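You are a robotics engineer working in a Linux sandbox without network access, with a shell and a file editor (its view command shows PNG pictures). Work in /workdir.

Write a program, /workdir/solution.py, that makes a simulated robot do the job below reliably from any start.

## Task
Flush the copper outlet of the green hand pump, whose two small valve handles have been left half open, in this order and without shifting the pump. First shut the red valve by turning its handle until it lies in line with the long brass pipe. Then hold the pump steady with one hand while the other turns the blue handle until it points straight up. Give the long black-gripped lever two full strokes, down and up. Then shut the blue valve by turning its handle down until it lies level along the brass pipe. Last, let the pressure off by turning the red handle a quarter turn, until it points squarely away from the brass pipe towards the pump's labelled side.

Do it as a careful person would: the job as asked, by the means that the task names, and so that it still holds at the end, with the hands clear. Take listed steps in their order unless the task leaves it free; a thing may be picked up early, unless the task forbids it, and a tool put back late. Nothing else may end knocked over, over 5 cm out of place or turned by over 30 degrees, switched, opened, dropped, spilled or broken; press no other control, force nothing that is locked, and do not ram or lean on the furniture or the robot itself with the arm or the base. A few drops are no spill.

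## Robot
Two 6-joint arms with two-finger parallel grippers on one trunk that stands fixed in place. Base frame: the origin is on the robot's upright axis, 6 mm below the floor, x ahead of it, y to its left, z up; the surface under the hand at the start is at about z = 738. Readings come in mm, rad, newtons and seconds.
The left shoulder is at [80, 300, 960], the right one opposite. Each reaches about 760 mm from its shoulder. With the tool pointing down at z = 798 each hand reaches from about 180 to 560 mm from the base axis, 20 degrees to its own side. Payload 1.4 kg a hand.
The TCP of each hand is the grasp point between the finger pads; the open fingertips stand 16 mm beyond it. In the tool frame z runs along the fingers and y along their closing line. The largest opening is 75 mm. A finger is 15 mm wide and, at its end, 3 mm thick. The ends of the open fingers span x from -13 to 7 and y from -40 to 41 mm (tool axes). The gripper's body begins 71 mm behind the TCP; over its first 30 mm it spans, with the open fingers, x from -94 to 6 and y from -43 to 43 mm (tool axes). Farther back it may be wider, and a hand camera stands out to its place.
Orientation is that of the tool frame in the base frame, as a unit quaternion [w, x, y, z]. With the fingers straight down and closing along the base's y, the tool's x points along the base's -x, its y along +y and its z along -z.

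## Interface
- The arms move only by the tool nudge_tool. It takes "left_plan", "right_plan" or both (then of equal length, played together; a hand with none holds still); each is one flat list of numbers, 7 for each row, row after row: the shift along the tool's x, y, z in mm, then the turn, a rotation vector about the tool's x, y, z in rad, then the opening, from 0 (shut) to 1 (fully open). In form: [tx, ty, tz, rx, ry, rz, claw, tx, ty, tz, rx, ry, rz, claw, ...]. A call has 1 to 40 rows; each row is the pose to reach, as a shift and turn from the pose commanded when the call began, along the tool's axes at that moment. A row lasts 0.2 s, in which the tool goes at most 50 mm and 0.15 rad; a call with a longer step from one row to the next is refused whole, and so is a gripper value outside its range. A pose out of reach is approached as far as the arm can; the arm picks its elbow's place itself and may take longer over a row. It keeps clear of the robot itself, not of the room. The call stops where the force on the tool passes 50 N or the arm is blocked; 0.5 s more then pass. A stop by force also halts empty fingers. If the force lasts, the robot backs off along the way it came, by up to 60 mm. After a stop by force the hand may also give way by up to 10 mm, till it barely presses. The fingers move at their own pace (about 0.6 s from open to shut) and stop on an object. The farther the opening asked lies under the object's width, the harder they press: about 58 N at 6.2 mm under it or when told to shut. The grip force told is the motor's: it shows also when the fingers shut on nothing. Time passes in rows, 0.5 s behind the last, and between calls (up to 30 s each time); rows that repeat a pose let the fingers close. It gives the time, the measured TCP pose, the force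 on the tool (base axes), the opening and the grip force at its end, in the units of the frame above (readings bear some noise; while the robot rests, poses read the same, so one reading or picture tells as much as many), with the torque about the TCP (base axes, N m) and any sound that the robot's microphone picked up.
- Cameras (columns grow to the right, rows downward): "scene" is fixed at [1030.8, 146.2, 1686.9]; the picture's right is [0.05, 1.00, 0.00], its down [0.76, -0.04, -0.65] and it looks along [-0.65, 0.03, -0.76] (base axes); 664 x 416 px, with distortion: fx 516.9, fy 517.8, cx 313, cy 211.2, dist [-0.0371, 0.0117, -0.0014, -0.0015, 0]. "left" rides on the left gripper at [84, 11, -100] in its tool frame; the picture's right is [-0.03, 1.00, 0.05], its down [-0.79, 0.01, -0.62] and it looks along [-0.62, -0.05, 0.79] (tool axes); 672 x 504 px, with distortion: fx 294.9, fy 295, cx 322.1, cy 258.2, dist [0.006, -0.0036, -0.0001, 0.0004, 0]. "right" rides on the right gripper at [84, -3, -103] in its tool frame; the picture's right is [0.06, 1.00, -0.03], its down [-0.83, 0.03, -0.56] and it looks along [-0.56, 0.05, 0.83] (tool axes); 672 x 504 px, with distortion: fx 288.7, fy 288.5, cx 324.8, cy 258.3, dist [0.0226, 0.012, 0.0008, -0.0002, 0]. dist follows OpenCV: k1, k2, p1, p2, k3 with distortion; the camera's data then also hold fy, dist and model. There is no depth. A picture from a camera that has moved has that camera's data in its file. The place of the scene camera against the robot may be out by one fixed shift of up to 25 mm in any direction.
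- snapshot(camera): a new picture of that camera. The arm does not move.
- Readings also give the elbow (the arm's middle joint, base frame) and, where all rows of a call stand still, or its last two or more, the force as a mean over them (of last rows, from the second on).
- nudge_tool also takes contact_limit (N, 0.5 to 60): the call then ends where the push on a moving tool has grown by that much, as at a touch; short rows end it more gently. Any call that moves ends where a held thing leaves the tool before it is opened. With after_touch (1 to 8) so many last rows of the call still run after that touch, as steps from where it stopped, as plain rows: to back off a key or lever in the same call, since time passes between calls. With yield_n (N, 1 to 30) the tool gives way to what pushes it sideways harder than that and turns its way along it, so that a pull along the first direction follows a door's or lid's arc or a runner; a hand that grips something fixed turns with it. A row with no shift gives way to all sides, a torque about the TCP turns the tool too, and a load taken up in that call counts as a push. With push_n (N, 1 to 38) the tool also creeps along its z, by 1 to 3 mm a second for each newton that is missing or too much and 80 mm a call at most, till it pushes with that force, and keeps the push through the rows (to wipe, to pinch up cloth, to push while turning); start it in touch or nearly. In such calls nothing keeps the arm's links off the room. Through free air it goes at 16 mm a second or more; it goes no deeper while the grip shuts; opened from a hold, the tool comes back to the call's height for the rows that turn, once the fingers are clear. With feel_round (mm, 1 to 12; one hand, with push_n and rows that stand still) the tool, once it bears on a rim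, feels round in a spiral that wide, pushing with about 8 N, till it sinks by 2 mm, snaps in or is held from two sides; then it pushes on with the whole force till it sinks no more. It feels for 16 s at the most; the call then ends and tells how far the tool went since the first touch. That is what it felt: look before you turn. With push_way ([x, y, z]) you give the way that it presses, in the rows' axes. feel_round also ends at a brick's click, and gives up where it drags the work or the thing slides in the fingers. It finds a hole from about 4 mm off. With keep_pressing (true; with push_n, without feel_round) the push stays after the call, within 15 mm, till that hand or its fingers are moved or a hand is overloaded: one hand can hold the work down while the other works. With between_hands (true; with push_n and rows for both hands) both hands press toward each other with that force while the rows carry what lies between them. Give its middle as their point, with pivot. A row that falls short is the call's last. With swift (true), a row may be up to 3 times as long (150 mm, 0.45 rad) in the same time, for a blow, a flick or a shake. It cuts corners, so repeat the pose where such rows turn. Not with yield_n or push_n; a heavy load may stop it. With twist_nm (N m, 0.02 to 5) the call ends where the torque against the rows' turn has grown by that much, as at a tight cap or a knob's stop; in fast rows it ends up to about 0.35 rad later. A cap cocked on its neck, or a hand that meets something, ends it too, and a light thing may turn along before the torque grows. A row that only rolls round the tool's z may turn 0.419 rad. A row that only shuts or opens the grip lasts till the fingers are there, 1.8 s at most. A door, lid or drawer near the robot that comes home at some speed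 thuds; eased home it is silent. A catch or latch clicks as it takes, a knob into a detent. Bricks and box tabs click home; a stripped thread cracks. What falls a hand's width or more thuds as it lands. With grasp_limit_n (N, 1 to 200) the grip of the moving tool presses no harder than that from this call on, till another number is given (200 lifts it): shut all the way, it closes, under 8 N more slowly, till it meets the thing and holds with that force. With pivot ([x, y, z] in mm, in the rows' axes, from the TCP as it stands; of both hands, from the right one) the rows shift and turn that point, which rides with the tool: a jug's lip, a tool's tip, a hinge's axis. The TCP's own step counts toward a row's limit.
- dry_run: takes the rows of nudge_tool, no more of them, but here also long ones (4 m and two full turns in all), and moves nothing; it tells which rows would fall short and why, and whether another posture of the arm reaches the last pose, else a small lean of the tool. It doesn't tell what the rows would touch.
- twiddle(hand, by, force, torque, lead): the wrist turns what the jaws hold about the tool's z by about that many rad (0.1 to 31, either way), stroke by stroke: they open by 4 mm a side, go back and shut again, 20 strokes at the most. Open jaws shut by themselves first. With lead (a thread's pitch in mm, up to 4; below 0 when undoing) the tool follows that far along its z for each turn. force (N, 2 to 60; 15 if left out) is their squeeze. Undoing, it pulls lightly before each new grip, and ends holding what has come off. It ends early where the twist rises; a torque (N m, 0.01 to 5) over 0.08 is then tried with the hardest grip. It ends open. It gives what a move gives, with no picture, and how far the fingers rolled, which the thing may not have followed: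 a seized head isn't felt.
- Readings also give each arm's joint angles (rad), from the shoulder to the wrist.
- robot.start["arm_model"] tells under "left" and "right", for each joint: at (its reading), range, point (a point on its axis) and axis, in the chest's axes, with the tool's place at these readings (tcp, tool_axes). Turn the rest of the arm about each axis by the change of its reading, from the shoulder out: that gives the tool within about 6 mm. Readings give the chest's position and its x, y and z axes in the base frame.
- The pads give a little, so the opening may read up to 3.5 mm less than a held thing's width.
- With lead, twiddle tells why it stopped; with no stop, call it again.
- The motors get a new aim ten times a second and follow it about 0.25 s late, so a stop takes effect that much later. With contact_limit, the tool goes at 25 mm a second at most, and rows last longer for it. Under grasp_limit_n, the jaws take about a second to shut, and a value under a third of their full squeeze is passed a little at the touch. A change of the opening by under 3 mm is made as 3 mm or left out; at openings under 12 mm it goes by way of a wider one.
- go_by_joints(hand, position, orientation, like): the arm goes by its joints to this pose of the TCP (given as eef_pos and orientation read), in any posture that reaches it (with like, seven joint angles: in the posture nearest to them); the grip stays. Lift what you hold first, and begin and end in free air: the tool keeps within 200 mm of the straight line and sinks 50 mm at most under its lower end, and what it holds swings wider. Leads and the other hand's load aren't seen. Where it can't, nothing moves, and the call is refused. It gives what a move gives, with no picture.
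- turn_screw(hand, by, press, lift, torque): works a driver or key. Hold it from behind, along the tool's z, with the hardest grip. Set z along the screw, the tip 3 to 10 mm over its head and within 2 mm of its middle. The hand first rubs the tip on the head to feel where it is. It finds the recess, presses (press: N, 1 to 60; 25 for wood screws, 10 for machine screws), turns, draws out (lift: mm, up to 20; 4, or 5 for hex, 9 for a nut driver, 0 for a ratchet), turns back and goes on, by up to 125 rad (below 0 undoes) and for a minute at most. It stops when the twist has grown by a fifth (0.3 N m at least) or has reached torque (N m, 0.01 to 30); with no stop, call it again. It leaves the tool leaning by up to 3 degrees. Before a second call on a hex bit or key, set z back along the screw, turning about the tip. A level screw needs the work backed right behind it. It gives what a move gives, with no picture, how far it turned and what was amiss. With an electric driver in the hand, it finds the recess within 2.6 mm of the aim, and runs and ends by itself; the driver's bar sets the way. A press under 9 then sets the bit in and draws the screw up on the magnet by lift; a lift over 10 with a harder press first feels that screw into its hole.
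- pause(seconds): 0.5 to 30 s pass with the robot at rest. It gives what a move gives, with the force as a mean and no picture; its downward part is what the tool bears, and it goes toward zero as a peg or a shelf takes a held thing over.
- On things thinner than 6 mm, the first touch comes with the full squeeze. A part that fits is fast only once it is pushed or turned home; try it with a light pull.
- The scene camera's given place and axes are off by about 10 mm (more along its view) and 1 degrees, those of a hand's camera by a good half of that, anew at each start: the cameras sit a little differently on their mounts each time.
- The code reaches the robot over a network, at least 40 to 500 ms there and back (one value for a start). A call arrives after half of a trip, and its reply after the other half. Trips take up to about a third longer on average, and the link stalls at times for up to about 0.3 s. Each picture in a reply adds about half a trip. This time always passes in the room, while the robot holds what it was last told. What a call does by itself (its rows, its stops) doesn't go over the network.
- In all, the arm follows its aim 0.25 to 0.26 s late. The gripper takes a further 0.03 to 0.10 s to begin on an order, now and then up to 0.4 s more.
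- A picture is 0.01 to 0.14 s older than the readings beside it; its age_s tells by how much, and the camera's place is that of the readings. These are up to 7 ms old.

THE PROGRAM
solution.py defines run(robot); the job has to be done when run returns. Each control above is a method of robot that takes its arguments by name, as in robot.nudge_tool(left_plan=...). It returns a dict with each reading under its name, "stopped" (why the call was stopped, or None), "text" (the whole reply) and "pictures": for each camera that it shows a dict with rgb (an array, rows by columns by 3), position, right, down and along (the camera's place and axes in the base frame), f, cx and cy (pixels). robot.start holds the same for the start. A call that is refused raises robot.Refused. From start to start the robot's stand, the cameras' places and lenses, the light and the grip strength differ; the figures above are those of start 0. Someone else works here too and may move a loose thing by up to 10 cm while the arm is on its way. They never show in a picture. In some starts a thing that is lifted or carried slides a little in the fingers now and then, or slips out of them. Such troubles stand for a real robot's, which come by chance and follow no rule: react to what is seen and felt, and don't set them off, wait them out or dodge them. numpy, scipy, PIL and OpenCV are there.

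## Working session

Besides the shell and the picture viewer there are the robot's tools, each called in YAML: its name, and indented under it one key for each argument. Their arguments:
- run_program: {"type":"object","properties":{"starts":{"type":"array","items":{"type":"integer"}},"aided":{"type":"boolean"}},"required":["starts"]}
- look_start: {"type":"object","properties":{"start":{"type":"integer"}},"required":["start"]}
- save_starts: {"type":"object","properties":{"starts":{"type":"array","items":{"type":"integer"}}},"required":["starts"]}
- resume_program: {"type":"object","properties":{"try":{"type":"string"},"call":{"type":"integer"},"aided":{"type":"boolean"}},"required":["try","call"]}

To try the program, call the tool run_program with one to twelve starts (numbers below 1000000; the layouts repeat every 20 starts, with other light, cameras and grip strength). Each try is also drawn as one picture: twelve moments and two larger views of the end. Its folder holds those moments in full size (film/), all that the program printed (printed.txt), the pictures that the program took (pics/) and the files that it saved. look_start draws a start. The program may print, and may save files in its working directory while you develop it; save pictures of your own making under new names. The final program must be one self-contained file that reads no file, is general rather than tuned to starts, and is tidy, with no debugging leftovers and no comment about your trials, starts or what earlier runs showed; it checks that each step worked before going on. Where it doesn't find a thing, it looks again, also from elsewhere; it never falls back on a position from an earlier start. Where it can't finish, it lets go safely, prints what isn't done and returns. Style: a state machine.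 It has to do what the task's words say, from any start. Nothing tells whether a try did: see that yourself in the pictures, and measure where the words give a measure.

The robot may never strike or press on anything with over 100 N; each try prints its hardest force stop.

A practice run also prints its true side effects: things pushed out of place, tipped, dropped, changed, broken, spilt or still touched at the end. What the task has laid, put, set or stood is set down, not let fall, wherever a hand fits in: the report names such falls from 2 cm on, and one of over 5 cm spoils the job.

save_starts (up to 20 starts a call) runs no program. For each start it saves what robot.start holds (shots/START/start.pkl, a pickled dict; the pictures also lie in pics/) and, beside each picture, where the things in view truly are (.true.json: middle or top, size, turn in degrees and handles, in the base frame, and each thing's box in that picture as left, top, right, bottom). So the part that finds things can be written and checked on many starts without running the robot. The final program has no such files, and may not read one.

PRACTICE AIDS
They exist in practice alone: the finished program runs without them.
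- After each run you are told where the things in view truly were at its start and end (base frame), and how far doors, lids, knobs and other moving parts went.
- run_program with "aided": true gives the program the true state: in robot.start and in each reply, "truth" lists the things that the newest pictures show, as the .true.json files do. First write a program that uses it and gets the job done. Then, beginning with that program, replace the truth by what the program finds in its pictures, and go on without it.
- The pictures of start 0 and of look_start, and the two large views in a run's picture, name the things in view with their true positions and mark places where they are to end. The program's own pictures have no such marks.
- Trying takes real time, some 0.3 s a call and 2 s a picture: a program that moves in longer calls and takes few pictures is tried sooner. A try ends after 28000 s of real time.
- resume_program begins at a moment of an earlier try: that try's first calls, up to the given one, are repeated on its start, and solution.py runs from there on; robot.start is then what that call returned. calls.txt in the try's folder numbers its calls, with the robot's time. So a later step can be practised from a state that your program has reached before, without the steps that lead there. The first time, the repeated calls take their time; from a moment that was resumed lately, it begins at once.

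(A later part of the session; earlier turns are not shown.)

```bash
cd /workdir && cat src/g_grips.py src/h_job.py
```

```text
# ---------------------------------------------------------------- ways of holding the handles

def pointing(yaw, pitch):
    return tool_axes(yaw, pitch)[:, 2]


class Grip:
    """The hand on a hinge's handle, from one end of its travel to the other.

    The fingers point along `first` at angle 0 and along `last` at the far end. They roll so that
    the handle lies flat between them, with the tool's x along it (`side` 1) or against it (-1).
    The handle's point at `radius` from the hinge stays at `bite` in the tool frame.
    """

    def __init__(self, name, radius, bite, side, first, last):
        self.name, self.hinge, self.bite = name, HINGES[name], np.array(bite, float)
        self.radius, self.side, self.first, self.last = radius, side, first, last

    def along(self, angle):
        return self.hinge.at(angle).R @ -Y

    def angle_of(self, along):
        return np.degrees(np.arctan2(along @ self.along(90), along @ self.along(0)))

    def _pose(self, angle, roll_angle, scale):
        z = unit(self.first + (self.last - self.first) * angle / self.hinge.travel)
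        y = self.side * unit(np.cross(z, self.along(roll_angle)))
        R = np.column_stack([np.cross(y, z), y, z])
        return Pose(R, scale * (self.hinge.pivot + self.radius * self.along(angle)) - R @ self.bite)


class ValveGrip(Grip):
    """A stiff valve is squeezed and turned by the wrist, so that hardly any force acts on the pump."""

    step, play, beyond = 7, 1.5, 22     # degrees: of one move, of the hold, past the stop at most
    first_effort, gain, most = 400, 50, 3000    # N mm: to begin with, for each degree of lag, at most
    usual, extra = 900, 200             # N mm: the load of a free handle, the rise that marks its stop
    entry, leaving = 36, 28             # openings on the way in and out
    standoffs = (80, 41)                # distances at which the hand stops to look on its way in
    watched = 90                        # degrees before the stop from which on each move is watched

    def pose(self, angle, scale):
        return self._pose(np.clip(angle, 0, self.hinge.travel), angle, scale)

    def opening(self, angle):
        return 0

    def holds(self, gap):
        return 8 < gap < 24

    def angle(self, tool, scale):
        along = np.cross(self.hinge.axis, tool.R[:, 1])
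        return self.angle_of(along * self.side * np.sign(along @ tool.R[:, 0]))

    def wrench(self, angle, scale):
        return np.concatenate([np.zeros(3), self.hinge.axis])

    def weight(self):
        """How hard to bear down (N), so that a twist about the upright doesn't turn the pump along."""
        return 15 * abs(self.hinge.axis[2])

    def path(self, angle, goal):
        return angle, (angle + goal) / 2, goal + (14 if goal > 0 else -14)

    def seen_at_stop(self, watch, goal):
        """The fingers hide the handle, but at its stop it may begin to take the pump along."""
        return abs(watch.turns[-1]) > 0.3


class LeverGrip(Grip):
    """The lever lies loosely between the fingers, which then can't tip the pump by it."""

    step, play, beyond = 4.5, 6, 9
    first_effort, gain, most = 0, 130, 9000
    usual, extra = 500, 500
    entry, leaving = 62, 50
    standoffs = (150, 90, 51)
    watched = 0

    def pose(self, angle, scale):
        return self._pose(angle, 0.45 * angle, scale)

    def opening(self, angle):
        return 33 + 4 * int(np.clip(angle / 10, 0, 3))

    def holds(self, gap):
        return gap > 25

    def angle(self, tool, scale):
        return self.angle_of(tool(self.bite) - scale * self.hinge.pivot)

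    def wrench(self, angle, scale):
        return np.concatenate([self.along(angle + 90) / (scale * self.radius), np.zeros(3)])

    def weight(self):
        return 0

    def path(self, angle, goal):
        return np.linspace(0, self.hinge.travel, 3)

    def seen_at_stop(self, watch, goal):
        angle = watch.sighting.measure(self.name)
        return angle is not None and abs(np.clip(angle, 0, self.hinge.travel) - goal) < 0.5


GRIPS = {       # the best first, then those that need less reach or less roll of the wrist
    "red": [ValveGrip("red", 33, (-7.5, 0, 10.5), -1, pointing(yaw, pitch), pointing(yaw, pitch))
            for pitch in (58, 54, 50, 45) for yaw in (-10, -20)]
    + [ValveGrip("red", 28, (-7.5, 0, 9.7), 1, pointing(yaw + 3, pitch + 2), pointing(yaw, pitch))
       for pitch in (58, 54, 50, 45) for yaw in (0, -8)],
    "blue": [ValveGrip("blue", 33, (0, 0, 7.5), -1, pointing(yaw - 8, pitch + 5), pointing(yaw, pitch))
             for yaw in (0, 10, 20) for pitch in (15, 7)],
    "lever": [LeverGrip("lever", 216, (-7, 0, 1), 1, pointing(yaw, pitch), pointing(yaw, 8))
              for pitch in (38, 34, 31, 28, 25) for yaw in (-18, -8, -28)],
}


class Watch:
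    """The camera of a hand at rest, which follows the pump while the other hand works on it."""

    def __init__(self, rig, arm):
        self.rig, self.arm, self.sighting = rig, arm, None
        self.turns = [0.0]      # of the pump about the upright, in degrees from look to look

    def look(self, angles):
        """Tells whether a new picture shows the pump; `angles` are those of the hinges being turned."""
        rig, before = self.rig, self.sighting
        picture = rig.picture(self.arm)
        camera = before.camera if before else rig.belief.expect(self.arm, rig.mounts[self.arm.hand])[0]
        sighting = Sighting(picture, camera, {**rig.angles, **angles}).refine()
        if sighting.match < 0.3 or sighting.support < 60:
            return False
        self.sighting = sighting
        self.turns += [np.degrees(camera.way_to(sighting.camera)[5])] if before else []
        return True


class Hold:
    """A hand that has taken a handle and drives it with no more effort than that takes.

    A greater `firmness` asks for a greater rise of the load before a stop is believed.
    """

    def __init__(self, rig, arm, grip, firmness):
        self.rig, self.arm, self.grip, self.scale = rig, arm, grip, rig.belief.scale
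        self.extra, self.effort, self.weight = firmness * grip.extra, 0.0, 0.0

    def angle(self):
        tool = self.rig.belief.tool(self.arm)
        angle = self.grip.angle(tool, self.scale)
        astray = np.linalg.norm(tool.p - self.grip.pose(angle, self.scale).p)
        if astray > 16 or not self.grip.holds(self.arm.gap):
            raise Trouble(f"the fingers are not on the {self.grip.name} handle")
        return angle

    def drive(self, aim, effort, speed):
        """Make one move; gives the torque about the hinge that the hand then exerts."""
        grip, turning = self.grip, self.grip.wrench(aim, self.scale)
        self.weight = min(self.weight + 5, grip.weight())
        wrench = effort * turning + (0, 0, -self.weight, 0, 0, 0)
        exerted = self.rig.strain(self.arm, grip.pose(aim, self.scale), wrench,
                                  opening=grip.opening(aim), speed=speed)
        return exerted @ turning / (turning @ turning)

    def turn(self, goal, watcher=None):
        """Take the handle to the end of its travel at `goal`. Tells whether its stop was felt or seen.

        The camera of the resting arm `watcher` also ends the turn if the pump comes along.
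        """
        grip, way, watch = self.grip, 1 if goal > 0 else -1, watcher and Watch(self.rig, watcher)
        self.effort += way * grip.first_effort
        self.rig.angles[grip.name] = goal
        self.rig.belief.pump_moved(1.0, 0.005)
        past, effort, loads = way * (self.angle() - goal), self.effort, [grip.usual]
        while past < grip.beyond:
            step = np.clip(-past, grip.step / 2, grip.step)
            aim = past + step
            load = way * self.drive(goal + way * aim, effort, speed=10 if aim < -grip.step / 2 else 3)
            past = way * (self.angle() - goal)
            if watch and past > -grip.watched and watch.look({grip.name: goal + way * min(past, 0)}):
                if past > -1 and grip.seen_at_stop(watch, goal):
                    return True
                if abs(sum(watch.turns)) > 2:
                    return False
            loaded = load > max(loads[-4:]) + self.extra
            wound_up = way * (effort - self.effort) > 2.5 * self.extra
            stalled = aim - past > step / 2
            if (loaded and past > grip.play) or (stalled and (loaded or wound_up) and past > -1):
                return True
            if not stalled:
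                self.effort = effort
                loads += [load] if past < 0 else []
            effort += way * grip.gain * (aim - past)
            if abs(effort) > grip.most:
                raise Trouble(f"the {grip.name} handle does not move")
        return False


# ---------------------------------------------------------------- the job

class State(Enum):
    FIND_PUMP = "find the pump"
    SHUT_RED = "shut the red valve"
    OPEN_BLUE = "open the blue valve"
    STROKE = "give the lever two strokes"
    SHUT_BLUE = "shut the blue valve"
    OPEN_RED = "open the red valve"
    CLEAR_HANDS = "take the hands clear"
    RECOVER = "let go and look again"
    GIVE_UP = "give up"
    END = "end"


STEPS = (State.SHUT_RED, State.OPEN_BLUE, State.STROKE, State.SHUT_BLUE, State.OPEN_RED, State.CLEAR_HANDS)
TRIES = 4
SHUT, OPEN = 0.0, 90.0
DOWN, UP = 0.0, HINGES["lever"].travel
TOLERANCE = {"red": 4.5, "blue": 4.5, "lever": 2.0}     # degrees
LOOKOUTS = ((1120, 25, 50), (1060, 35, 58), (1140, 8, 45), (1060, 15, 35))      # height, inward yaw, pitch
VIEWS = {       # target in the model frame, distance, yaw; each hand waits at its first view
    "left": (((-50, 40, 160), 290, -5), ((-50, 20, 170), 230, -20), ((-50, 60, 160), 340, -15)),
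    "right": (((-20, -40, 200), 440, 32), ((-60, -120, 180), 290, 8), ((-60, -110, 190), 330, 22)),
}


class Job:
    """The state machine. Each state's method does its work, checks it and names the next state."""

    def __init__(self, robot):
        self.rig = Rig(robot)
        self.belief, self.left, self.right = self.rig.belief, self.rig.left, self.rig.right
        self.steps, self.lever_ends = list(STEPS), [DOWN, UP, DOWN, UP]
        self.at_pump = {}       # the hands that are close to the pump, with the opening to leave it by
        self.mishaps = (Trouble, robot.Refused)
        self.troubles = self.shortfalls = 0

    def run(self):
        state = State.FIND_PUMP
        while state is not State.END:
            try:
                state = getattr(self, state.name.lower())()
            except self.mishaps as trouble:
                self.troubles += 1
                print(f"Could not {state.value}: {trouble}.")
                state = State.RECOVER if self.troubles < TRIES else State.GIVE_UP

    def next_step(self):
        self.steps.pop(0)
        self.troubles = self.shortfalls = 0
        return self.steps[0] if self.steps else State.END

    # ---- states

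    def find_pump(self):
        for lookout in LOOKOUTS:
            self.stand_back(lookout)
            if any([self.rig.look(arm) for arm in self.rig.arms]):
                self.measure(self.left, "red")
                self.measure(self.right, "blue", "lever")
                return self.steps[0]
        raise Trouble("no camera shows it")

    def shut_red(self):
        self.set_valve(self.left, "red", SHUT, watcher=self.right)
        return self.next_step()

    def open_blue(self):
        self.steady_pump(self.left)
        self.set_valve(self.right, "blue", OPEN)
        self.let_go(self.left)
        return self.next_step()

    def stroke(self):
        self.measure(self.right, "lever")
        if self.lever_ends[:1] != [UP] and self.rig.angles["lever"] < UP - TOLERANCE["lever"]:
            self.lever_ends.insert(0, UP)
        hold = self.take(self.left, "lever", DOWN)
        while self.lever_ends:
            if not hold.turn(self.lever_ends[0], watcher=self.right):
                self.confirm(self.right, "lever", self.lever_ends[0], views=1)
            self.lever_ends.pop(0)
        self.let_go(self.left)
        self.go_to_view(self.left, VIEWS["left"][0])
        self.confirm(self.right, "lever", UP)
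        return self.next_step()

    def shut_blue(self):
        self.steady_pump(self.left)
        self.set_valve(self.right, "blue", SHUT)
        self.let_go(self.left)
        return self.next_step()

    def open_red(self):
        self.set_valve(self.left, "red", OPEN, watcher=self.right)
        return self.next_step()

    def clear_hands(self):
        self.stand_back(LOOKOUTS[0])
        print("Done: the outlet is flushed, the blue valve is shut and the red valve is open.")
        return self.next_step()

    def recover(self):
        for arm in reversed(list(self.at_pump)):
            self.let_go(arm)
        return State.FIND_PUMP

    def give_up(self):
        try:
            self.recover()
            self.stand_back(LOOKOUTS[0])
        except self.mishaps as trouble:
            print(f"Could not take the hands clear: {trouble}.")
        print(f"Not done: {', '.join(step.value for step in self.steps)}.")
        return State.END

    # ---- looking

    def stand_back(self, lookout):
        """Raise both hands in front of the chest, with their cameras on the table."""
        height, yaw, pitch = lookout
        for arm, side in zip(self.rig.arms, (1, -1)):
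            lifted = arm.command.shifted((-30, 0, 50 if arm.command.p[2] < height - 100 else 0))
            goal = Pose(tool_axes(-side * yaw, pitch), (300, side * 210, height))
            self.rig.send(arm, [lifted, goal], FULL_GAP)

    def go_to_view(self, arm, view):
        poses = [self.rig.viewpoint(*view, pitch) for pitch in (52, 47, 42, 37)]
        goal = next((pose for pose in poses if self.rig.reaches(arm, pose)), poses[-1])
        if np.linalg.norm(self.belief.tool(arm).p - goal.p) > 15:
            self.rig.travel(arm, goal)

    def measure(self, arm, *names, views=None):
        """Read the angles of these hinges from the first of the hand's views that shows them."""
        missing = set(names)
        for view in VIEWS[arm.hand][:views]:
            self.go_to_view(arm, view)
            sighting = self.rig.look(arm)
            for name in list(missing) if sighting else ():
                angle = sighting.measure(name)
                if angle is not None:
                    self.rig.angles[name] = np.clip(angle, 0, HINGES[name].travel)
                    missing.remove(name)
            if not missing:
                return
        raise Trouble(f"the {' and '.join(sorted(missing))} handle is not to be seen")

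    def confirm(self, arm, name, goal, views=None):
        self.measure(arm, name, views=views)
        short = abs(self.rig.angles[name] - goal)
        if short > TOLERANCE[name]:
            self.shortfalls += 1
            raise Trouble(f"the {name} handle stands {short:.0f} degrees short")
        self.rig.angles[name] = goal

    # ---- handling

    def approach(self, arm, pose_at, opening, leaving, standoffs):
        """Bring the open fingers round a part, looking on the way; `pose_at` takes the pump's scale."""
        self.go_to_view(arm, VIEWS[arm.hand][0])
        self.rig.restate(arm)
        self.rig.travel(arm, behind(pose_at(self.belief.scale), standoffs[0]), speed=18)
        self.at_pump[arm] = leaving
        seen = False
        for standoff, nearer in zip(standoffs, (*standoffs[1:], 0)):
            seen = bool(self.rig.look(arm)) or seen
            goal = pose_at(self.belief.scale)
            if np.linalg.norm(self.belief.tool(arm).p - behind(goal, standoff).p) > 25:
                raise Trouble("the pump is not where it was")
            if nearer:
                self.rig.go(arm, behind(goal, nearer), opening=opening, speed=10)
        if not seen:
            raise Trouble("the pump is not to be seen from close by")
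        self.rig.creep(arm, goal)

    def choose_grip(self, arm, name, goal):
        """The first grip that the arm reaches throughout, or failing that, up to the handle's stop."""
        angle = self.rig.angles[name]
        for limits in ((-np.inf, np.inf), (0, HINGES[name].travel)):
            for grip in GRIPS[name]:
                path = np.clip(grip.path(angle, goal), *limits)
                if all(self.rig.reaches(arm, grip.pose(each, self.belief.scale)) for each in path):
                    return grip
        raise Trouble(f"the {name} handle is out of reach")

    def take(self, arm, name, goal):
        """Put the fingers on a hinge's handle; closing them may jolt the hand, which then tries anew."""
        grip, angle = self.choose_grip(arm, name, goal), self.rig.angles[name]
        self.approach(arm, lambda scale: grip.pose(angle, scale), grip.entry, grip.leaving, grip.standoffs)
        pose = grip.pose(angle, self.belief.scale)
        for allowed in (2.5, 3.0, 4.5):
            self.rig.fingers(arm, grip.opening(angle), grasp_limit_n=200)
            if abs(pose.inv()(self.belief.tool(arm).p)[2]) < allowed:
                return Hold(self.rig, arm, grip, firmness=1 + self.shortfalls)
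            self.rig.fingers(arm, grip.entry)
            self.rig.go(arm, behind(pose, 15), speed=6)
            self.rig.creep(arm, pose)
        raise Trouble(f"the fingers do not sit well on the {name} handle")

    def set_valve(self, arm, name, goal, watcher=None):
        self.take(arm, name, goal).turn(goal, watcher)
        self.let_go(arm)
        self.confirm(arm, name, goal)

    def steady_pump(self, arm):
        """Take the pump gently by the sides of its gauge's case, well away from the other hand."""
        self.approach(arm, lambda scale: behind(Pose(tool_axes(0, 25), scale * GAUGE.middle), 4),
                      FULL_GAP, FULL_GAP, (85, 49))
        self.rig.fingers(arm, 0, grasp_limit_n=20)
        if abs(arm.gap - self.belief.scale * np.ptp(GAUGE.corners[:, 1])) > 7:
            raise Trouble(f"the {arm.hand} hand has no hold on the pump")

    def let_go(self, arm):
        """Take the strain off, open the fingers and draw them straight back."""
        self.rig.send(arm, [arm.reading], speed=10)
        self.rig.fingers(arm, max(self.at_pump[arm], arm.opening))
        self.rig.go(arm, behind(self.belief.tool(arm), 70), speed=12)
        del self.at_pump[arm]


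def run(robot):
    Job(robot).run()
```

```bash
cd /workdir && cat src/a_head.py src/b_model.py src/c_vision.py
```

```text
"""Flush the copper outlet of the green hand pump.

The hand cameras find the pump by fitting a model of its shape to their pictures; every such look
also tells how far the hands truly are from where they are read. A state machine (Job) then works
the two valves and the lever in the given order. It drives each handle until its stop is felt or
seen, and checks the handle's angle in a picture before it goes on.

Lengths are in mm, forces in N and torques in N mm.
"""

from contextlib import suppress
from enum import Enum

import cv2
import numpy as np
from scipy.spatial import ConvexHull
from scipy.spatial.transform import Rotation

X, Y, Z = np.eye(3)
HANDS = ("left", "right")


class Trouble(Exception):
    """A step could not be done; the text says why."""


# ---------------------------------------------------------------- geometry

def unit(v):
    return v / np.linalg.norm(v, axis=-1, keepdims=True)


def rot(vector):
    return Rotation.from_rotvec(vector).as_matrix()


def rotvec(matrix):
    return Rotation.from_matrix(matrix).as_rotvec()


class Pose:
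    """A rigid frame: axes R (as columns) and origin p."""

    def __init__(self, R=None, p=(0, 0, 0)):
        self.R = np.eye(3) if R is None else R
        self.p = np.array(p, float)

    def __matmul__(self, other):
        return Pose(self.R @ other.R, self(other.p))

    def __call__(self, points):
        return np.asarray(points, float) @ self.R.T + self.p

    def inv(self):
        return Pose(self.R.T, -self.p @ self.R)

    def shifted(self, shift):
        return Pose(self.R, self.p + shift)

    def turned(self, vector, about):
        R = rot(vector)
        return Pose(R @ self.R, about + R @ (self.p - about))

    def way_to(self, other):
        """The shift and the turn (six numbers) that lead to `other`."""
        return np.concatenate([other.p - self.p, rotvec(other.R @ self.R.T)])

    def moved(self, way):
        return Pose(rot(way[3:]) @ self.R, self.p + way[:3])


def tool_axes(yaw, pitch, roll=0.0):
    """Axes of a tool that points `yaw` degrees to the left and `pitch` degrees below level."""
    yaw, pitch, roll = np.radians([yaw, pitch, roll])
    return rot(Z * yaw) @ rot(Y * (np.pi / 2 + pitch)) @ rot(Z * roll)


def behind(pose, distance):
    """The tool's pose drawn back along its fingers."""
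    return pose.shifted(-distance * pose.R[:, 2])


class Solid:
    """A convex body of one material; `joint` names the hinge that it turns with."""

    def __init__(self, corners, material, joint=None):
        self.corners, self.material, self.joint = np.array(corners, float), material, joint
        hull = ConvexHull(self.corners)
        self.planes = np.unique(hull.equations.round(6), axis=0)
        edges = []
        for face, neighbours in enumerate(hull.neighbors):
            for k, other in enumerate(neighbours):
                normals = hull.equations[[face, other], :3]
                if face < other and normals[0] @ normals[1] < 0.9999:
                    a, b = self.corners[np.delete(hull.simplices[face], k)]
                    count = int(np.ceil(np.linalg.norm(b - a) / (1.5 if joint else 3.0)))
                    edges += [[a + (b - a) * (i + 0.5) / count, (b - a) / count, *normals]
                              for i in range(count)]
        self.edges = np.array(edges)    # per piece of edge: middle, length vector, both face normals
        self.middle = self.corners.mean(0)
        self.radius = np.linalg.norm(self.corners - self.middle, axis=1).max()

    def outline(self, eye):
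        """The pieces of edge that form the body's outline as seen from `eye`."""
        facing = np.einsum("nk,nfk->nf", eye - self.edges[:, 0], self.edges[:, 2:])
        return self.edges[facing[:, 0] * facing[:, 1] < 0]

    def hit(self, eye, rays):
        """How far each unit ray from `eye` goes until it meets the body (inf for a miss)."""
        depth = np.full(len(rays), np.inf)
        to_middle = self.middle - eye
        near = to_middle @ to_middle - (rays @ to_middle) ** 2 < self.radius ** 2
        slope = rays[near] @ self.planes[:, :3].T + 1e-12
        reach = -(self.planes[:, :3] @ eye + self.planes[:, 3]) / slope
        enter = np.where(slope < 0, reach, 0).max(1, initial=0)
        leave = np.where(slope > 0, reach, np.inf).min(1, initial=np.inf)
        depth[near] = np.where(enter < leave, enter, np.inf)
        return depth


def box(xs, ys, zs):
    return [(x, y, z) for x in xs for y in ys for z in zs]


def rod(a, b, radius, sides=20):
    a, b = np.array(a, float), np.array(b, float)
    u = unit(np.cross(b - a, Z if abs(unit(b - a)[2]) < 0.5 else X))
    v = np.cross(unit(b - a), u)
    turns = np.arange(sides) * 2 * np.pi / sides
    ring = radius * (np.outer(np.cos(turns), u) + np.outer(np.sin(turns), v))
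    return np.vstack([a + ring, b + ring])


def tub(half_x, half_y, radius, bottom, top):
    return np.vstack([rod((x, y, bottom), (x, y, top), radius)
                      for x in (radius - half_x, half_x - radius)
                      for y in (radius - half_y, half_y - radius)])


# ---------------------------------------------------------------- the pump's shape
# Model frame: origin under the tank's middle, -x out of the labelled side, y along the brass
# pipe towards the gauge, z up. Lengths are proportions; the real size is measured.

class Hinge:
    """A turning part. Its angle is in degrees; at 0 it points along -y."""

    def __init__(self, pivot, axis, travel):
        self.pivot, self.axis, self.travel = np.array(pivot, float), axis, travel

    def at(self, angle):
        return Pose().turned(self.axis * np.radians(angle), self.pivot)


HINGES = {"red": Hinge((-48, 40, 171), -Z, 90.0),
          "blue": Hinge((-71, -110, 173), -X, 90.0),
          "lever": Hinge((40, 160, 205), -X, 36.0)}

GAUGE = Solid(rod((-61, 128, 205), (-36, 128, 205), 25, 48), "steel")
PUMP = [
    Solid(np.vstack([tub(75, 171.5, 25, 4, 5), tub(79, 176, 29, 118, 119)]), "green"),
    Solid(tub(82, 179.5, 32, 118.5, 122.5), "green"),
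    Solid(box((-83.3, -82), (-85.4, 85.4), (33.6, 78)), "white"),
    Solid(box((-83.3, -82), (-85, 85), (78, 95)), "black"),
    Solid(rod((-48, -150, 146), (-48, 128, 146), 7.5), "brass"),
    *[Solid(box((-48 - h, -48 + h), (y - h, y + h), (146 - h, 146 + h)), "brass")
      for y, h in ((128, 11), (40, 11), (-30, 11), (-70, 10), (-110, 11))],
    Solid(rod((-48, -70, 146), (0, -70, 146), 8.5), "brass"),
    Solid(rod((-48, 105, 146), (40, 105, 146), 7.5), "brass"),
    Solid(rod((-48, -30, 157), (-48, -30, 167), 12), "brass"),
    Solid(rod((-48, -30, 167), (-48, -30, 182.5), 15.3), "brass"),
    Solid(rod((-48, 40, 115), (-48, 40, 135), 3.2), "copper"),
    Solid(rod((-48, -110, 157), (-48, -110, 187), 11), "steel"),
    Solid(rod((-48, -110, 187), (-48, -110, 196), 11.8), "brass"),
    Solid(rod((-48, -110, 196), (-48, -110, 250), 6.8), "copper"),
    Solid(box((-58, -38), (-164, -150), (123, 157)), "steel"),
    Solid(rod((-48, 128, 157), (-48, 128, 181), 7.5), "brass"),
    GAUGE,
    *[Solid(rod((x, y, 122.5), (x, y, 126.3), 4.1, 10), "steel")
      for x, y in ((-65.5, 158), (-70, 80), (-66, -153), (66, -153), (70, 80))],
    Solid(rod((40, 105, 123), (40, 105, 176), 14), "brass"),
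    Solid(box((30, 50), (150, 170), (123, 215)), "steel"),
    Solid(box((-54, -42), (-5, 25), (168, 173.5)), "red", "red"),
    Solid(box((-54, -42), (25, 46), (169.5, 171.5)), "steel", "red"),
    Solid(box((-73.7, -68.5), (-169, -125.5), (167, 179)), "blue", "blue"),
    Solid(box((-71.2, -69.5), (-125.5, -104), (167, 179)), "steel", "blue"),
    Solid(box((37.5, 42.5), (-40, 160), (195.5, 214.5)), "steel", "lever"),
    Solid(rod((40, -40, 205), (40, -150, 205), 11.8), "black", "lever"),
    Solid(rod((40, -37, 205), (40, -42, 205), 14.5), "black", "lever"),
]


def part_poses(angles):
    """The pose of each of the pump's solids with the hinges at these angles."""
    poses = {name: hinge.at(angles[name]) for name, hinge in HINGES.items()}
    return [poses.get(solid.joint, Pose()) for solid in PUMP]


# ---------------------------------------------------------------- seeing the pump

MATERIALS = ("green", "brass", "copper", "red", "blue", "white", "steel", "black")
HUES = {"green": (172, 38, 0.06), "brass": (50, 17, 0.25), "copper": (32, 15, 0.25),
        "red": (7, 18, 0.2), "blue": (223, 20, 0.22)}     # hue, its width, least saturation


def ramp(value, low, high):
    return np.clip((value - low) / (high - low), 0, 1)


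def spread(shift, turn):
    """The covariance of a pose that is unsure by `shift` mm and `turn` degrees."""
    return np.diag(np.repeat([shift, np.radians(turn)], 3) ** 2)


def sample(image, pixels):
    """Bilinear values of `image` at an array of (column, row) pairs."""
    flat = pixels.reshape(-1, 2).astype(np.float32)
    padded = np.resize(flat, (-(-len(flat) // 1024), 1024, 2))
    values = cv2.remap(image, padded, None, cv2.INTER_LINEAR)
    return values.reshape(-1, *image.shape[2:])[:len(flat)].reshape(*pixels.shape[:-1], *image.shape[2:])


def hand_parts(gap):
    """The corners of the fingers and of the gripper's body, in the tool frame."""
    fingers = []
    for side in (-1, 1):
        pad, tip, root = (side * (gap / 2 + t) for t in (0, 3, 22))
        fingers.append(box((-8, 6), (pad, tip), (16,)) + box((-85, 6), (pad, root), (-58, -71)))
    return fingers + [box((-94, 6), (-45, 45), (-103, -66))]


WRIST_PARTS = [box((-100, -10), (-32, 32), (-230, -103)), box((-10, 125), (-22, 22), (-160, -105))]
CAMERA_PLACE = np.array([84.0, 0.0, -100.0])
CLEAR_VIEW = np.array([-0.37, 0.0, 0.93])       # from the camera past the fingertips


class Picture:
    """One camera picture, with how much each pixel looks like each of the pump's materials."""

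    def __init__(self, data):
        self.rgb = np.asarray(data["rgb"])
        self.focal = np.array([data["f"], data.get("fy", data["f"])])
        self.centre = np.array([data["cx"], data["cy"]])
        self.dist = np.array(data.get("dist", np.zeros(5)), float)
        axes = np.array([data["right"], data["down"], data["along"]]).T
        self.pose = Pose(Rotation.from_matrix(axes).as_matrix(), data["position"])
        self.free = np.zeros(self.rgb.shape[:2], np.float32)
        self.free[3:-3, 3:-3] = 1
        self.smooth = cv2.GaussianBlur(self.rgb.astype(np.float32), (0, 0), 0.6)
        self.looks = self._classify()

    def _classify(self):
        log = np.log(self.smooth + 10)
        light = log.mean(2)
        tint = log - light[..., None]
        usable = tint[(light > np.median(light)) & (self.rgb.max(2) < 250)]
        cast = np.zeros(3, np.float32)
        for width in (0.3, 0.15, 0.1):
            greys = usable[np.linalg.norm(usable - cast, axis=1) < width]
            cast = np.median(greys, axis=0) if len(greys) > 200 else cast
        r, g, b = np.moveaxis(tint - cast, 2, 0)
        u, v = r - (g + b) / 2, (g - b) * 0.866
        hue, saturation = np.degrees(np.arctan2(v, u)), np.hypot(u, v)
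        looks = {name: np.exp(-0.5 * (((hue - middle + 180) % 360 - 180) / width) ** 4)
                 * ramp(saturation, 0.5 * least, 1.7 * least)
                 for name, (middle, width, least) in HUES.items()}
        grey = ramp(-saturation, -0.5, -0.25)
        light = light - np.percentile(light, 85)
        looks["white"] = grey * ramp(light, -1.7, -0.9)
        looks["steel"] = grey * ramp(light, -1.8, -1.0)
        looks["black"] = grey * ramp(-light, 0.6, 1.1)
        return np.stack([looks[name] for name in MATERIALS]).astype(np.float32)

    def project(self, points):
        """Pixels of points given in the camera's frame."""
        xy = np.clip(points[..., :2] / np.maximum(points[..., 2:], 1.0), -2, 2)
        x, y = xy[..., 0], xy[..., 1]
        k1, k2, p1, p2, k3 = self.dist
        r2 = x * x + y * y
        lens = np.minimum(r2, 2.5)
        gain = 1 + lens * (k1 + lens * (k2 + lens * k3))
        bent = np.stack([x * gain + 2 * p1 * x * y + p2 * (r2 + 2 * x * x),
                         y * gain + p1 * (r2 + 2 * y * y) + 2 * p2 * x * y], -1)
        return bent * self.focal + self.centre

    def hide(self, points):
        """Leave out the part of the picture that a convex body (camera frame) covers."""
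        if points[:, 2].max() > 0:
            hull = cv2.convexHull(self.project(points).astype(np.int32))
            cv2.fillConvexPoly(self.free, hull, 0)
            cv2.polylines(self.free, [hull], True, 0, 16)

    def look(self, materials, pixels):
        """How much the pixels of each row look like that row's material."""
        height, width = self.free.shape
        inside = np.clip(pixels, 0, (width - 1, height - 1))
        inside[..., 1] += (materials * height).reshape(-1, *[1] * (pixels.ndim - 2))
        return sample(self.looks.reshape(-1, width), inside)


class Outline:
    """The borders between materials that a camera at `camera` (model frame) should see."""

    def __init__(self, picture, camera, angles, only=None):
        poses = part_poses(angles)
        points, spans, sides, owners = [], [], [], []
        for index, (solid, pose) in enumerate(zip(PUMP, poses)):
            if only and solid.joint != only:
                continue
            eye = pose.inv()(camera.p)
            edges = solid.outline(eye)
            side = unit(np.cross(edges[:, 1], edges[:, 0] - eye))
            side *= np.sign(((edges[:, 0] - solid.middle) * side).sum(1))[:, None]
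            points.append(pose(edges[:, 0]))
            spans.append(edges[:, 1] @ pose.R.T)
            sides.append(side @ pose.R.T)
            owners.append(np.full(len(edges), index))
        points, spans, sides, owners = map(np.concatenate, (points, spans, sides, owners))
        step = sides * np.linalg.norm(points - camera.p, axis=1)[:, None] / picture.focal[0]
        rays = unit(np.vstack([points + k * step for k in (-1.5, -0.2, 0.5, 2.5)]) - camera.p)
        depths = np.array([s.hit(p.inv()(camera.p), rays @ p.R) for s, p in zip(PUMP, poses)])
        first = np.where(np.isfinite(depths.min(0)), depths.argmin(0), -1).reshape(4, -1)
        material = np.array([MATERIALS.index(s.material) for s in PUMP] + [-1])[first]
        to_camera = camera.inv()
        pixels = picture.project(to_camera(points))
        keep = ((first[1] == owners) & (material[0] == material[1]) & (material[2] != material[1])
                & (material[3] != material[1]) & (sample(picture.free, pixels) > 0.99))
        self.points, self.owners, self.pixels = points[keep], owners[keep], pixels[keep]
        self.inner, self.outer = material[1, keep], material[3, keep]
        self.joints = np.array([s.joint or "" for s in PUMP])[self.owners]
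        along = picture.project(to_camera(self.points + spans[keep])) - self.pixels
        outward = picture.project(to_camera(self.points + step[keep])) - self.pixels
        self.weights = np.minimum(np.linalg.norm(along, axis=1) / 3, 1)
        self.normals = unit(along[:, ::-1] * (1, -1) + 1e-9)
        self.normals *= np.sign((self.normals * outward).sum(1))[:, None]
        self.slack = 0.5 * picture.focal[0] / to_camera(self.points)[:, 2:]     # the model's error in pixels

    def search(self, picture, reach):
        """For each border point, the evidence of such a border at offsets along its normal."""
        offsets = np.arange(-reach - 2, reach + 2.01, 0.5)
        pixels = self.pixels[:, None] + offsets[:, None] * self.normals[:, None]
        colours = sample(picture.smooth, pixels)
        own = picture.look(self.inner, pixels)
        other = picture.look(np.maximum(self.outer, 0), pixels)
        change = colours[:, 5:-3] - colours[:, 3:-5] + 0.5 * (colours[:, 6:-2] - colours[:, 2:-6])
        brighter = change.mean(2)
        tinted = np.linalg.norm(change - brighter[..., None], axis=2)
        contrast = np.hypot(brighter, 1.5 * tinted)
        known = (self.outer >= 0)[:, None]
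        coloured = (self.inner < len(HUES))[:, None]
        fitting = own[:, :-8] * np.where(known, 0.25 + 0.75 * other[:, 8:], 1)
        fitting *= np.where(coloured, 1 - 0.9 * own[:, 8:], 1)
        fitting *= np.where((self.inner == MATERIALS.index("white"))[:, None], brighter < 0, 1)
        fitting *= np.where((self.inner == MATERIALS.index("black"))[:, None], brighter > 0, 1)
        before, here, after = contrast[:, :-2], contrast[:, 1:-1], contrast[:, 2:]
        peak = (here > before) & (here >= after) & (sample(picture.free, pixels[:, 5:-5]) > 0.99)
        fine = 0.25 * (after - before) / np.maximum(2 * here - before - after, 1e-6)
        faint = 0.15 * (colours[:, 5:-5].mean(2) + 15)
        evidence = peak * fitting[:, 1:-1] * here ** 2 / (here ** 2 + faint ** 2)
        return offsets[5:-5] + np.clip(fine, -0.25, 0.25), evidence


class Sighting:
    """The camera's pose in the model frame and the hinges' angles, fitted to one picture."""

    def __init__(self, picture, camera, angles):
        self.picture, self.camera, self.angles = picture, camera, dict(angles)
        self.match, self.support, self.doubt = 0.0, 0.0, None

    def refine(self, blurs=(8, 5, 3, 2, 1.2, 0.8)):
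        for blur in blurs:
            outline = Outline(self.picture, self.camera, self.angles)
            if len(outline.points) < 30:
                self.match = self.support = 0.0
                break
            offsets, evidence = outline.search(self.picture, np.ceil(2.5 * blur + 2))
            self._settle(outline, offsets, evidence, blur)
        return self

    def _settle(self, outline, offsets, evidence, blur):
        """Move the camera and the hinges until the outline lies on the borders found."""
        picture, points, normals = self.picture, outline.points.copy(), outline.normals
        damping = np.diag([0.02] * 3 + [1500] * 3 + [100] * 3) * blur ** 2 / 4
        for _ in range(8):
            local = self.camera.inv()(points)
            pixels = picture.project(local)
            errors = offsets - ((pixels - outline.pixels) * normals).sum(1)[:, None]
            shares = evidence * np.exp(-0.5 * (errors / np.hypot(blur, outline.slack)) ** 2)
            total = shares.sum(1)
            error = (shares * errors).sum(1) / (total + 1e-9)
            weight = outline.weights * total / (total + 0.15)
            slope = np.stack([((picture.project(local + 0.1 * axis) - pixels) * normals).sum(1) * 10
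                              for axis in (X, Y, Z)], 1) @ self.camera.R.T
            turning = [(outline.joints == name) * (np.cross(h.axis, points - h.pivot) * slope).sum(1)
                       for name, h in HINGES.items()]
            jacobian = np.column_stack([-slope, np.cross(slope, points - self.camera.p), *turning])
            normal = jacobian.T @ (weight[:, None] * jacobian)
            step = np.linalg.solve(normal + damping, jacobian.T @ (weight * error))
            self.camera = self.camera.moved(step[:6])
            for (name, hinge), turn in zip(HINGES.items(), np.degrees(step[6:])):
                self.angles[name] += turn
                points[outline.joints == name] = hinge.at(turn)(points[outline.joints == name])
        fixed = outline.joints == ""
        found, whole = ((jacobian[:, :6].T * w * fixed) @ jacobian[:, :6] for w in (weight, outline.weights))
        by_direction = np.linalg.eigvals(np.linalg.solve(whole[:3, :3] + damping[:3, :3], found[:3, :3])).real
        self.support = weight[fixed].sum()
        self.match = (self.support / max(outline.weights[fixed].sum(), 1) + by_direction.min()) / 2
        self.doubt = 9 * np.linalg.inv(found + damping[:6, :6]) + spread(0.6, 0.15)

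    def measure(self, name):
        """A hinge's angle, searched over its whole travel; None if its handle isn't plain to see."""
        results = [(0.0, 0.0, 1e3)]
        for angle in np.linspace(-0.1, 1.1, 109) * HINGES[name].travel:
            outline = Outline(self.picture, self.camera, {**self.angles, name: angle}, only=name)
            weights = outline.weights * (np.linalg.norm(outline.points - HINGES[name].pivot, axis=1) > 17)
            if weights.sum() > 8:
                offsets, evidence = outline.search(self.picture, 4)
                found = (evidence * np.exp(-0.5 * (offsets / np.hypot(1, outline.slack)) ** 2)).sum(1)
                results.append((angle, weights @ (found / (found + 0.15)), weights.sum()))
        angle, found, whole = max(results, key=lambda r: r[1] - 0.25 * r[2])
        return angle if len(results) > 55 and found > max(6, 0.38 * whole) else None


def surface_points(eye, angles, rng):
    """Points of the pump seen from `eye`, with their materials and weights for a match by area."""
    poses = part_poses(angles)
    aims = [rng.uniform((-110, -215, -25), (110, 215, 150), (900, 3))]
    aims += [pose(rng.uniform(s.corners.min(0), s.corners.max(0), (16, 3))) for s, pose in zip(PUMP, poses)]
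    aims = np.vstack(aims)
    rays = unit(aims - eye)
    depths = np.array([s.hit(p.inv()(eye), rays @ p.R) for s, p in zip(PUMP, poses)])
    met = np.isfinite(depths.min(0))
    names = np.array([s.material for s in PUMP])[depths.argmin(0)]
    points = np.where(met[:, None], eye + rays * np.where(met, depths.min(0), 0)[:, None], aims)
    groups = [(~met, "green", -0.8, 120)]
    groups += [(met & (names == name), name, weight, count) for name, weight, count in (
        ("green", 1.0, 130), ("white", 0.3, 30), ("brass", 0.8, 80), ("red", 0.15, 10), ("blue", 0.25, 10))]
    groups.append((met & (names == "white"), "green", -0.3, 30))
    chosen = [np.flatnonzero(mask)[rng.permutation(mask.sum())[:count]] for mask, _, _, count in groups]
    materials = np.concatenate([np.full(len(c), MATERIALS.index(g[1])) for c, g in zip(chosen, groups)])
    weights = np.concatenate([np.full(len(c), g[2] / max(len(c), 1)) for c, g in zip(chosen, groups)])
    return points[np.concatenate(chosen)], materials, weights


def search_by_area(picture, camera, doubt, angles, rng):
    """The camera pose that matches the picture's colours best; `doubt` is the covariance of `camera`."""
    mean, covariance, eye = np.zeros(6), doubt, camera.p
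    for count in (8000, 2500, 1200, 800, 600, 600, 400, 400, 400):
        points, materials, weights = surface_points(eye, angles, rng)
        tries = rng.multivariate_normal(mean, covariance, count)
        local = (points - (camera.p + tries[:, None, :3])) @ (rot(tries[:, 3:]) @ camera.R)
        pixels = picture.project(local.swapaxes(0, 1).astype(np.float32))
        scores = weights @ ((picture.look(materials, pixels) - 0.3) * sample(picture.free, pixels))
        scores -= 0.004 * (tries @ np.linalg.inv(doubt) * tries).sum(1)
        best = tries[np.argsort(-scores)[:24]]
        mean, covariance = best[:12].mean(0), 1.2 * np.cov(best.T) + 0.04 * covariance
        eye = camera.p + mean[:3]
    return camera.moved(mean)


FINGER_RIM = np.array([(6.5, 22.7, -49), (6.5, 6.5, -10.5), (6.5, 1.8, 16.1), (6.5, -1.2, 14.8),
                       (-6.7, -1.4, 12.5), (-50.9, 1.7, -35)])     # a finger's outline, from its pad


def find_mount(pictures, mount, gap):
    """Correct the camera's place on the hand by where the open fingers show in its pictures."""
    pieces = [(a + (b - a) * t, unit(b - a)) for a, b in zip(FINGER_RIM, FINGER_RIM[1:])
              for t in np.linspace(0.1, 0.9, 4 + int(np.linalg.norm(b - a) / 4))]
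    rim = np.array(pieces) + ((0, gap / 2, 0), (0, 0, 0))
    rim = np.vstack([rim, rim * (1, -1, 1)])
    points, lens = mount.inv()(rim[:, 0]), pictures[0]
    along = lens.project(points + rim[:, 1] @ mount.R) - lens.project(points)
    normals = unit(along[:, ::-1] * (1, -1))
    shift = np.zeros(3)
    for span, step, depth, blur in ((18, 1.0, 1, 1.5), (2, 0.2, 2, 0.5)):
        line = np.arange(-span, span + 0.01, step)
        shifts = shift + np.stack(np.meshgrid(line, line, depth * line[::2]), -1).reshape(-1, 3)
        pixels = lens.project(points - shifts[:, None])
        scores = np.zeros(len(shifts))
        for picture in pictures:
            image = cv2.GaussianBlur(picture.smooth, (0, 0), blur)
            change = sample(image, pixels + normals) - sample(image, pixels - normals)
            contrast = np.linalg.norm(change + 2 * (change - change.mean(2, keepdims=True)), axis=2)
            scores += (contrast / (contrast + 40)).mean(1) / len(pictures)
        shift = shifts[np.argmax(scores - 5e-5 * (shifts ** 2).sum(1))]
    return mount.shifted(mount.R @ shift)
```

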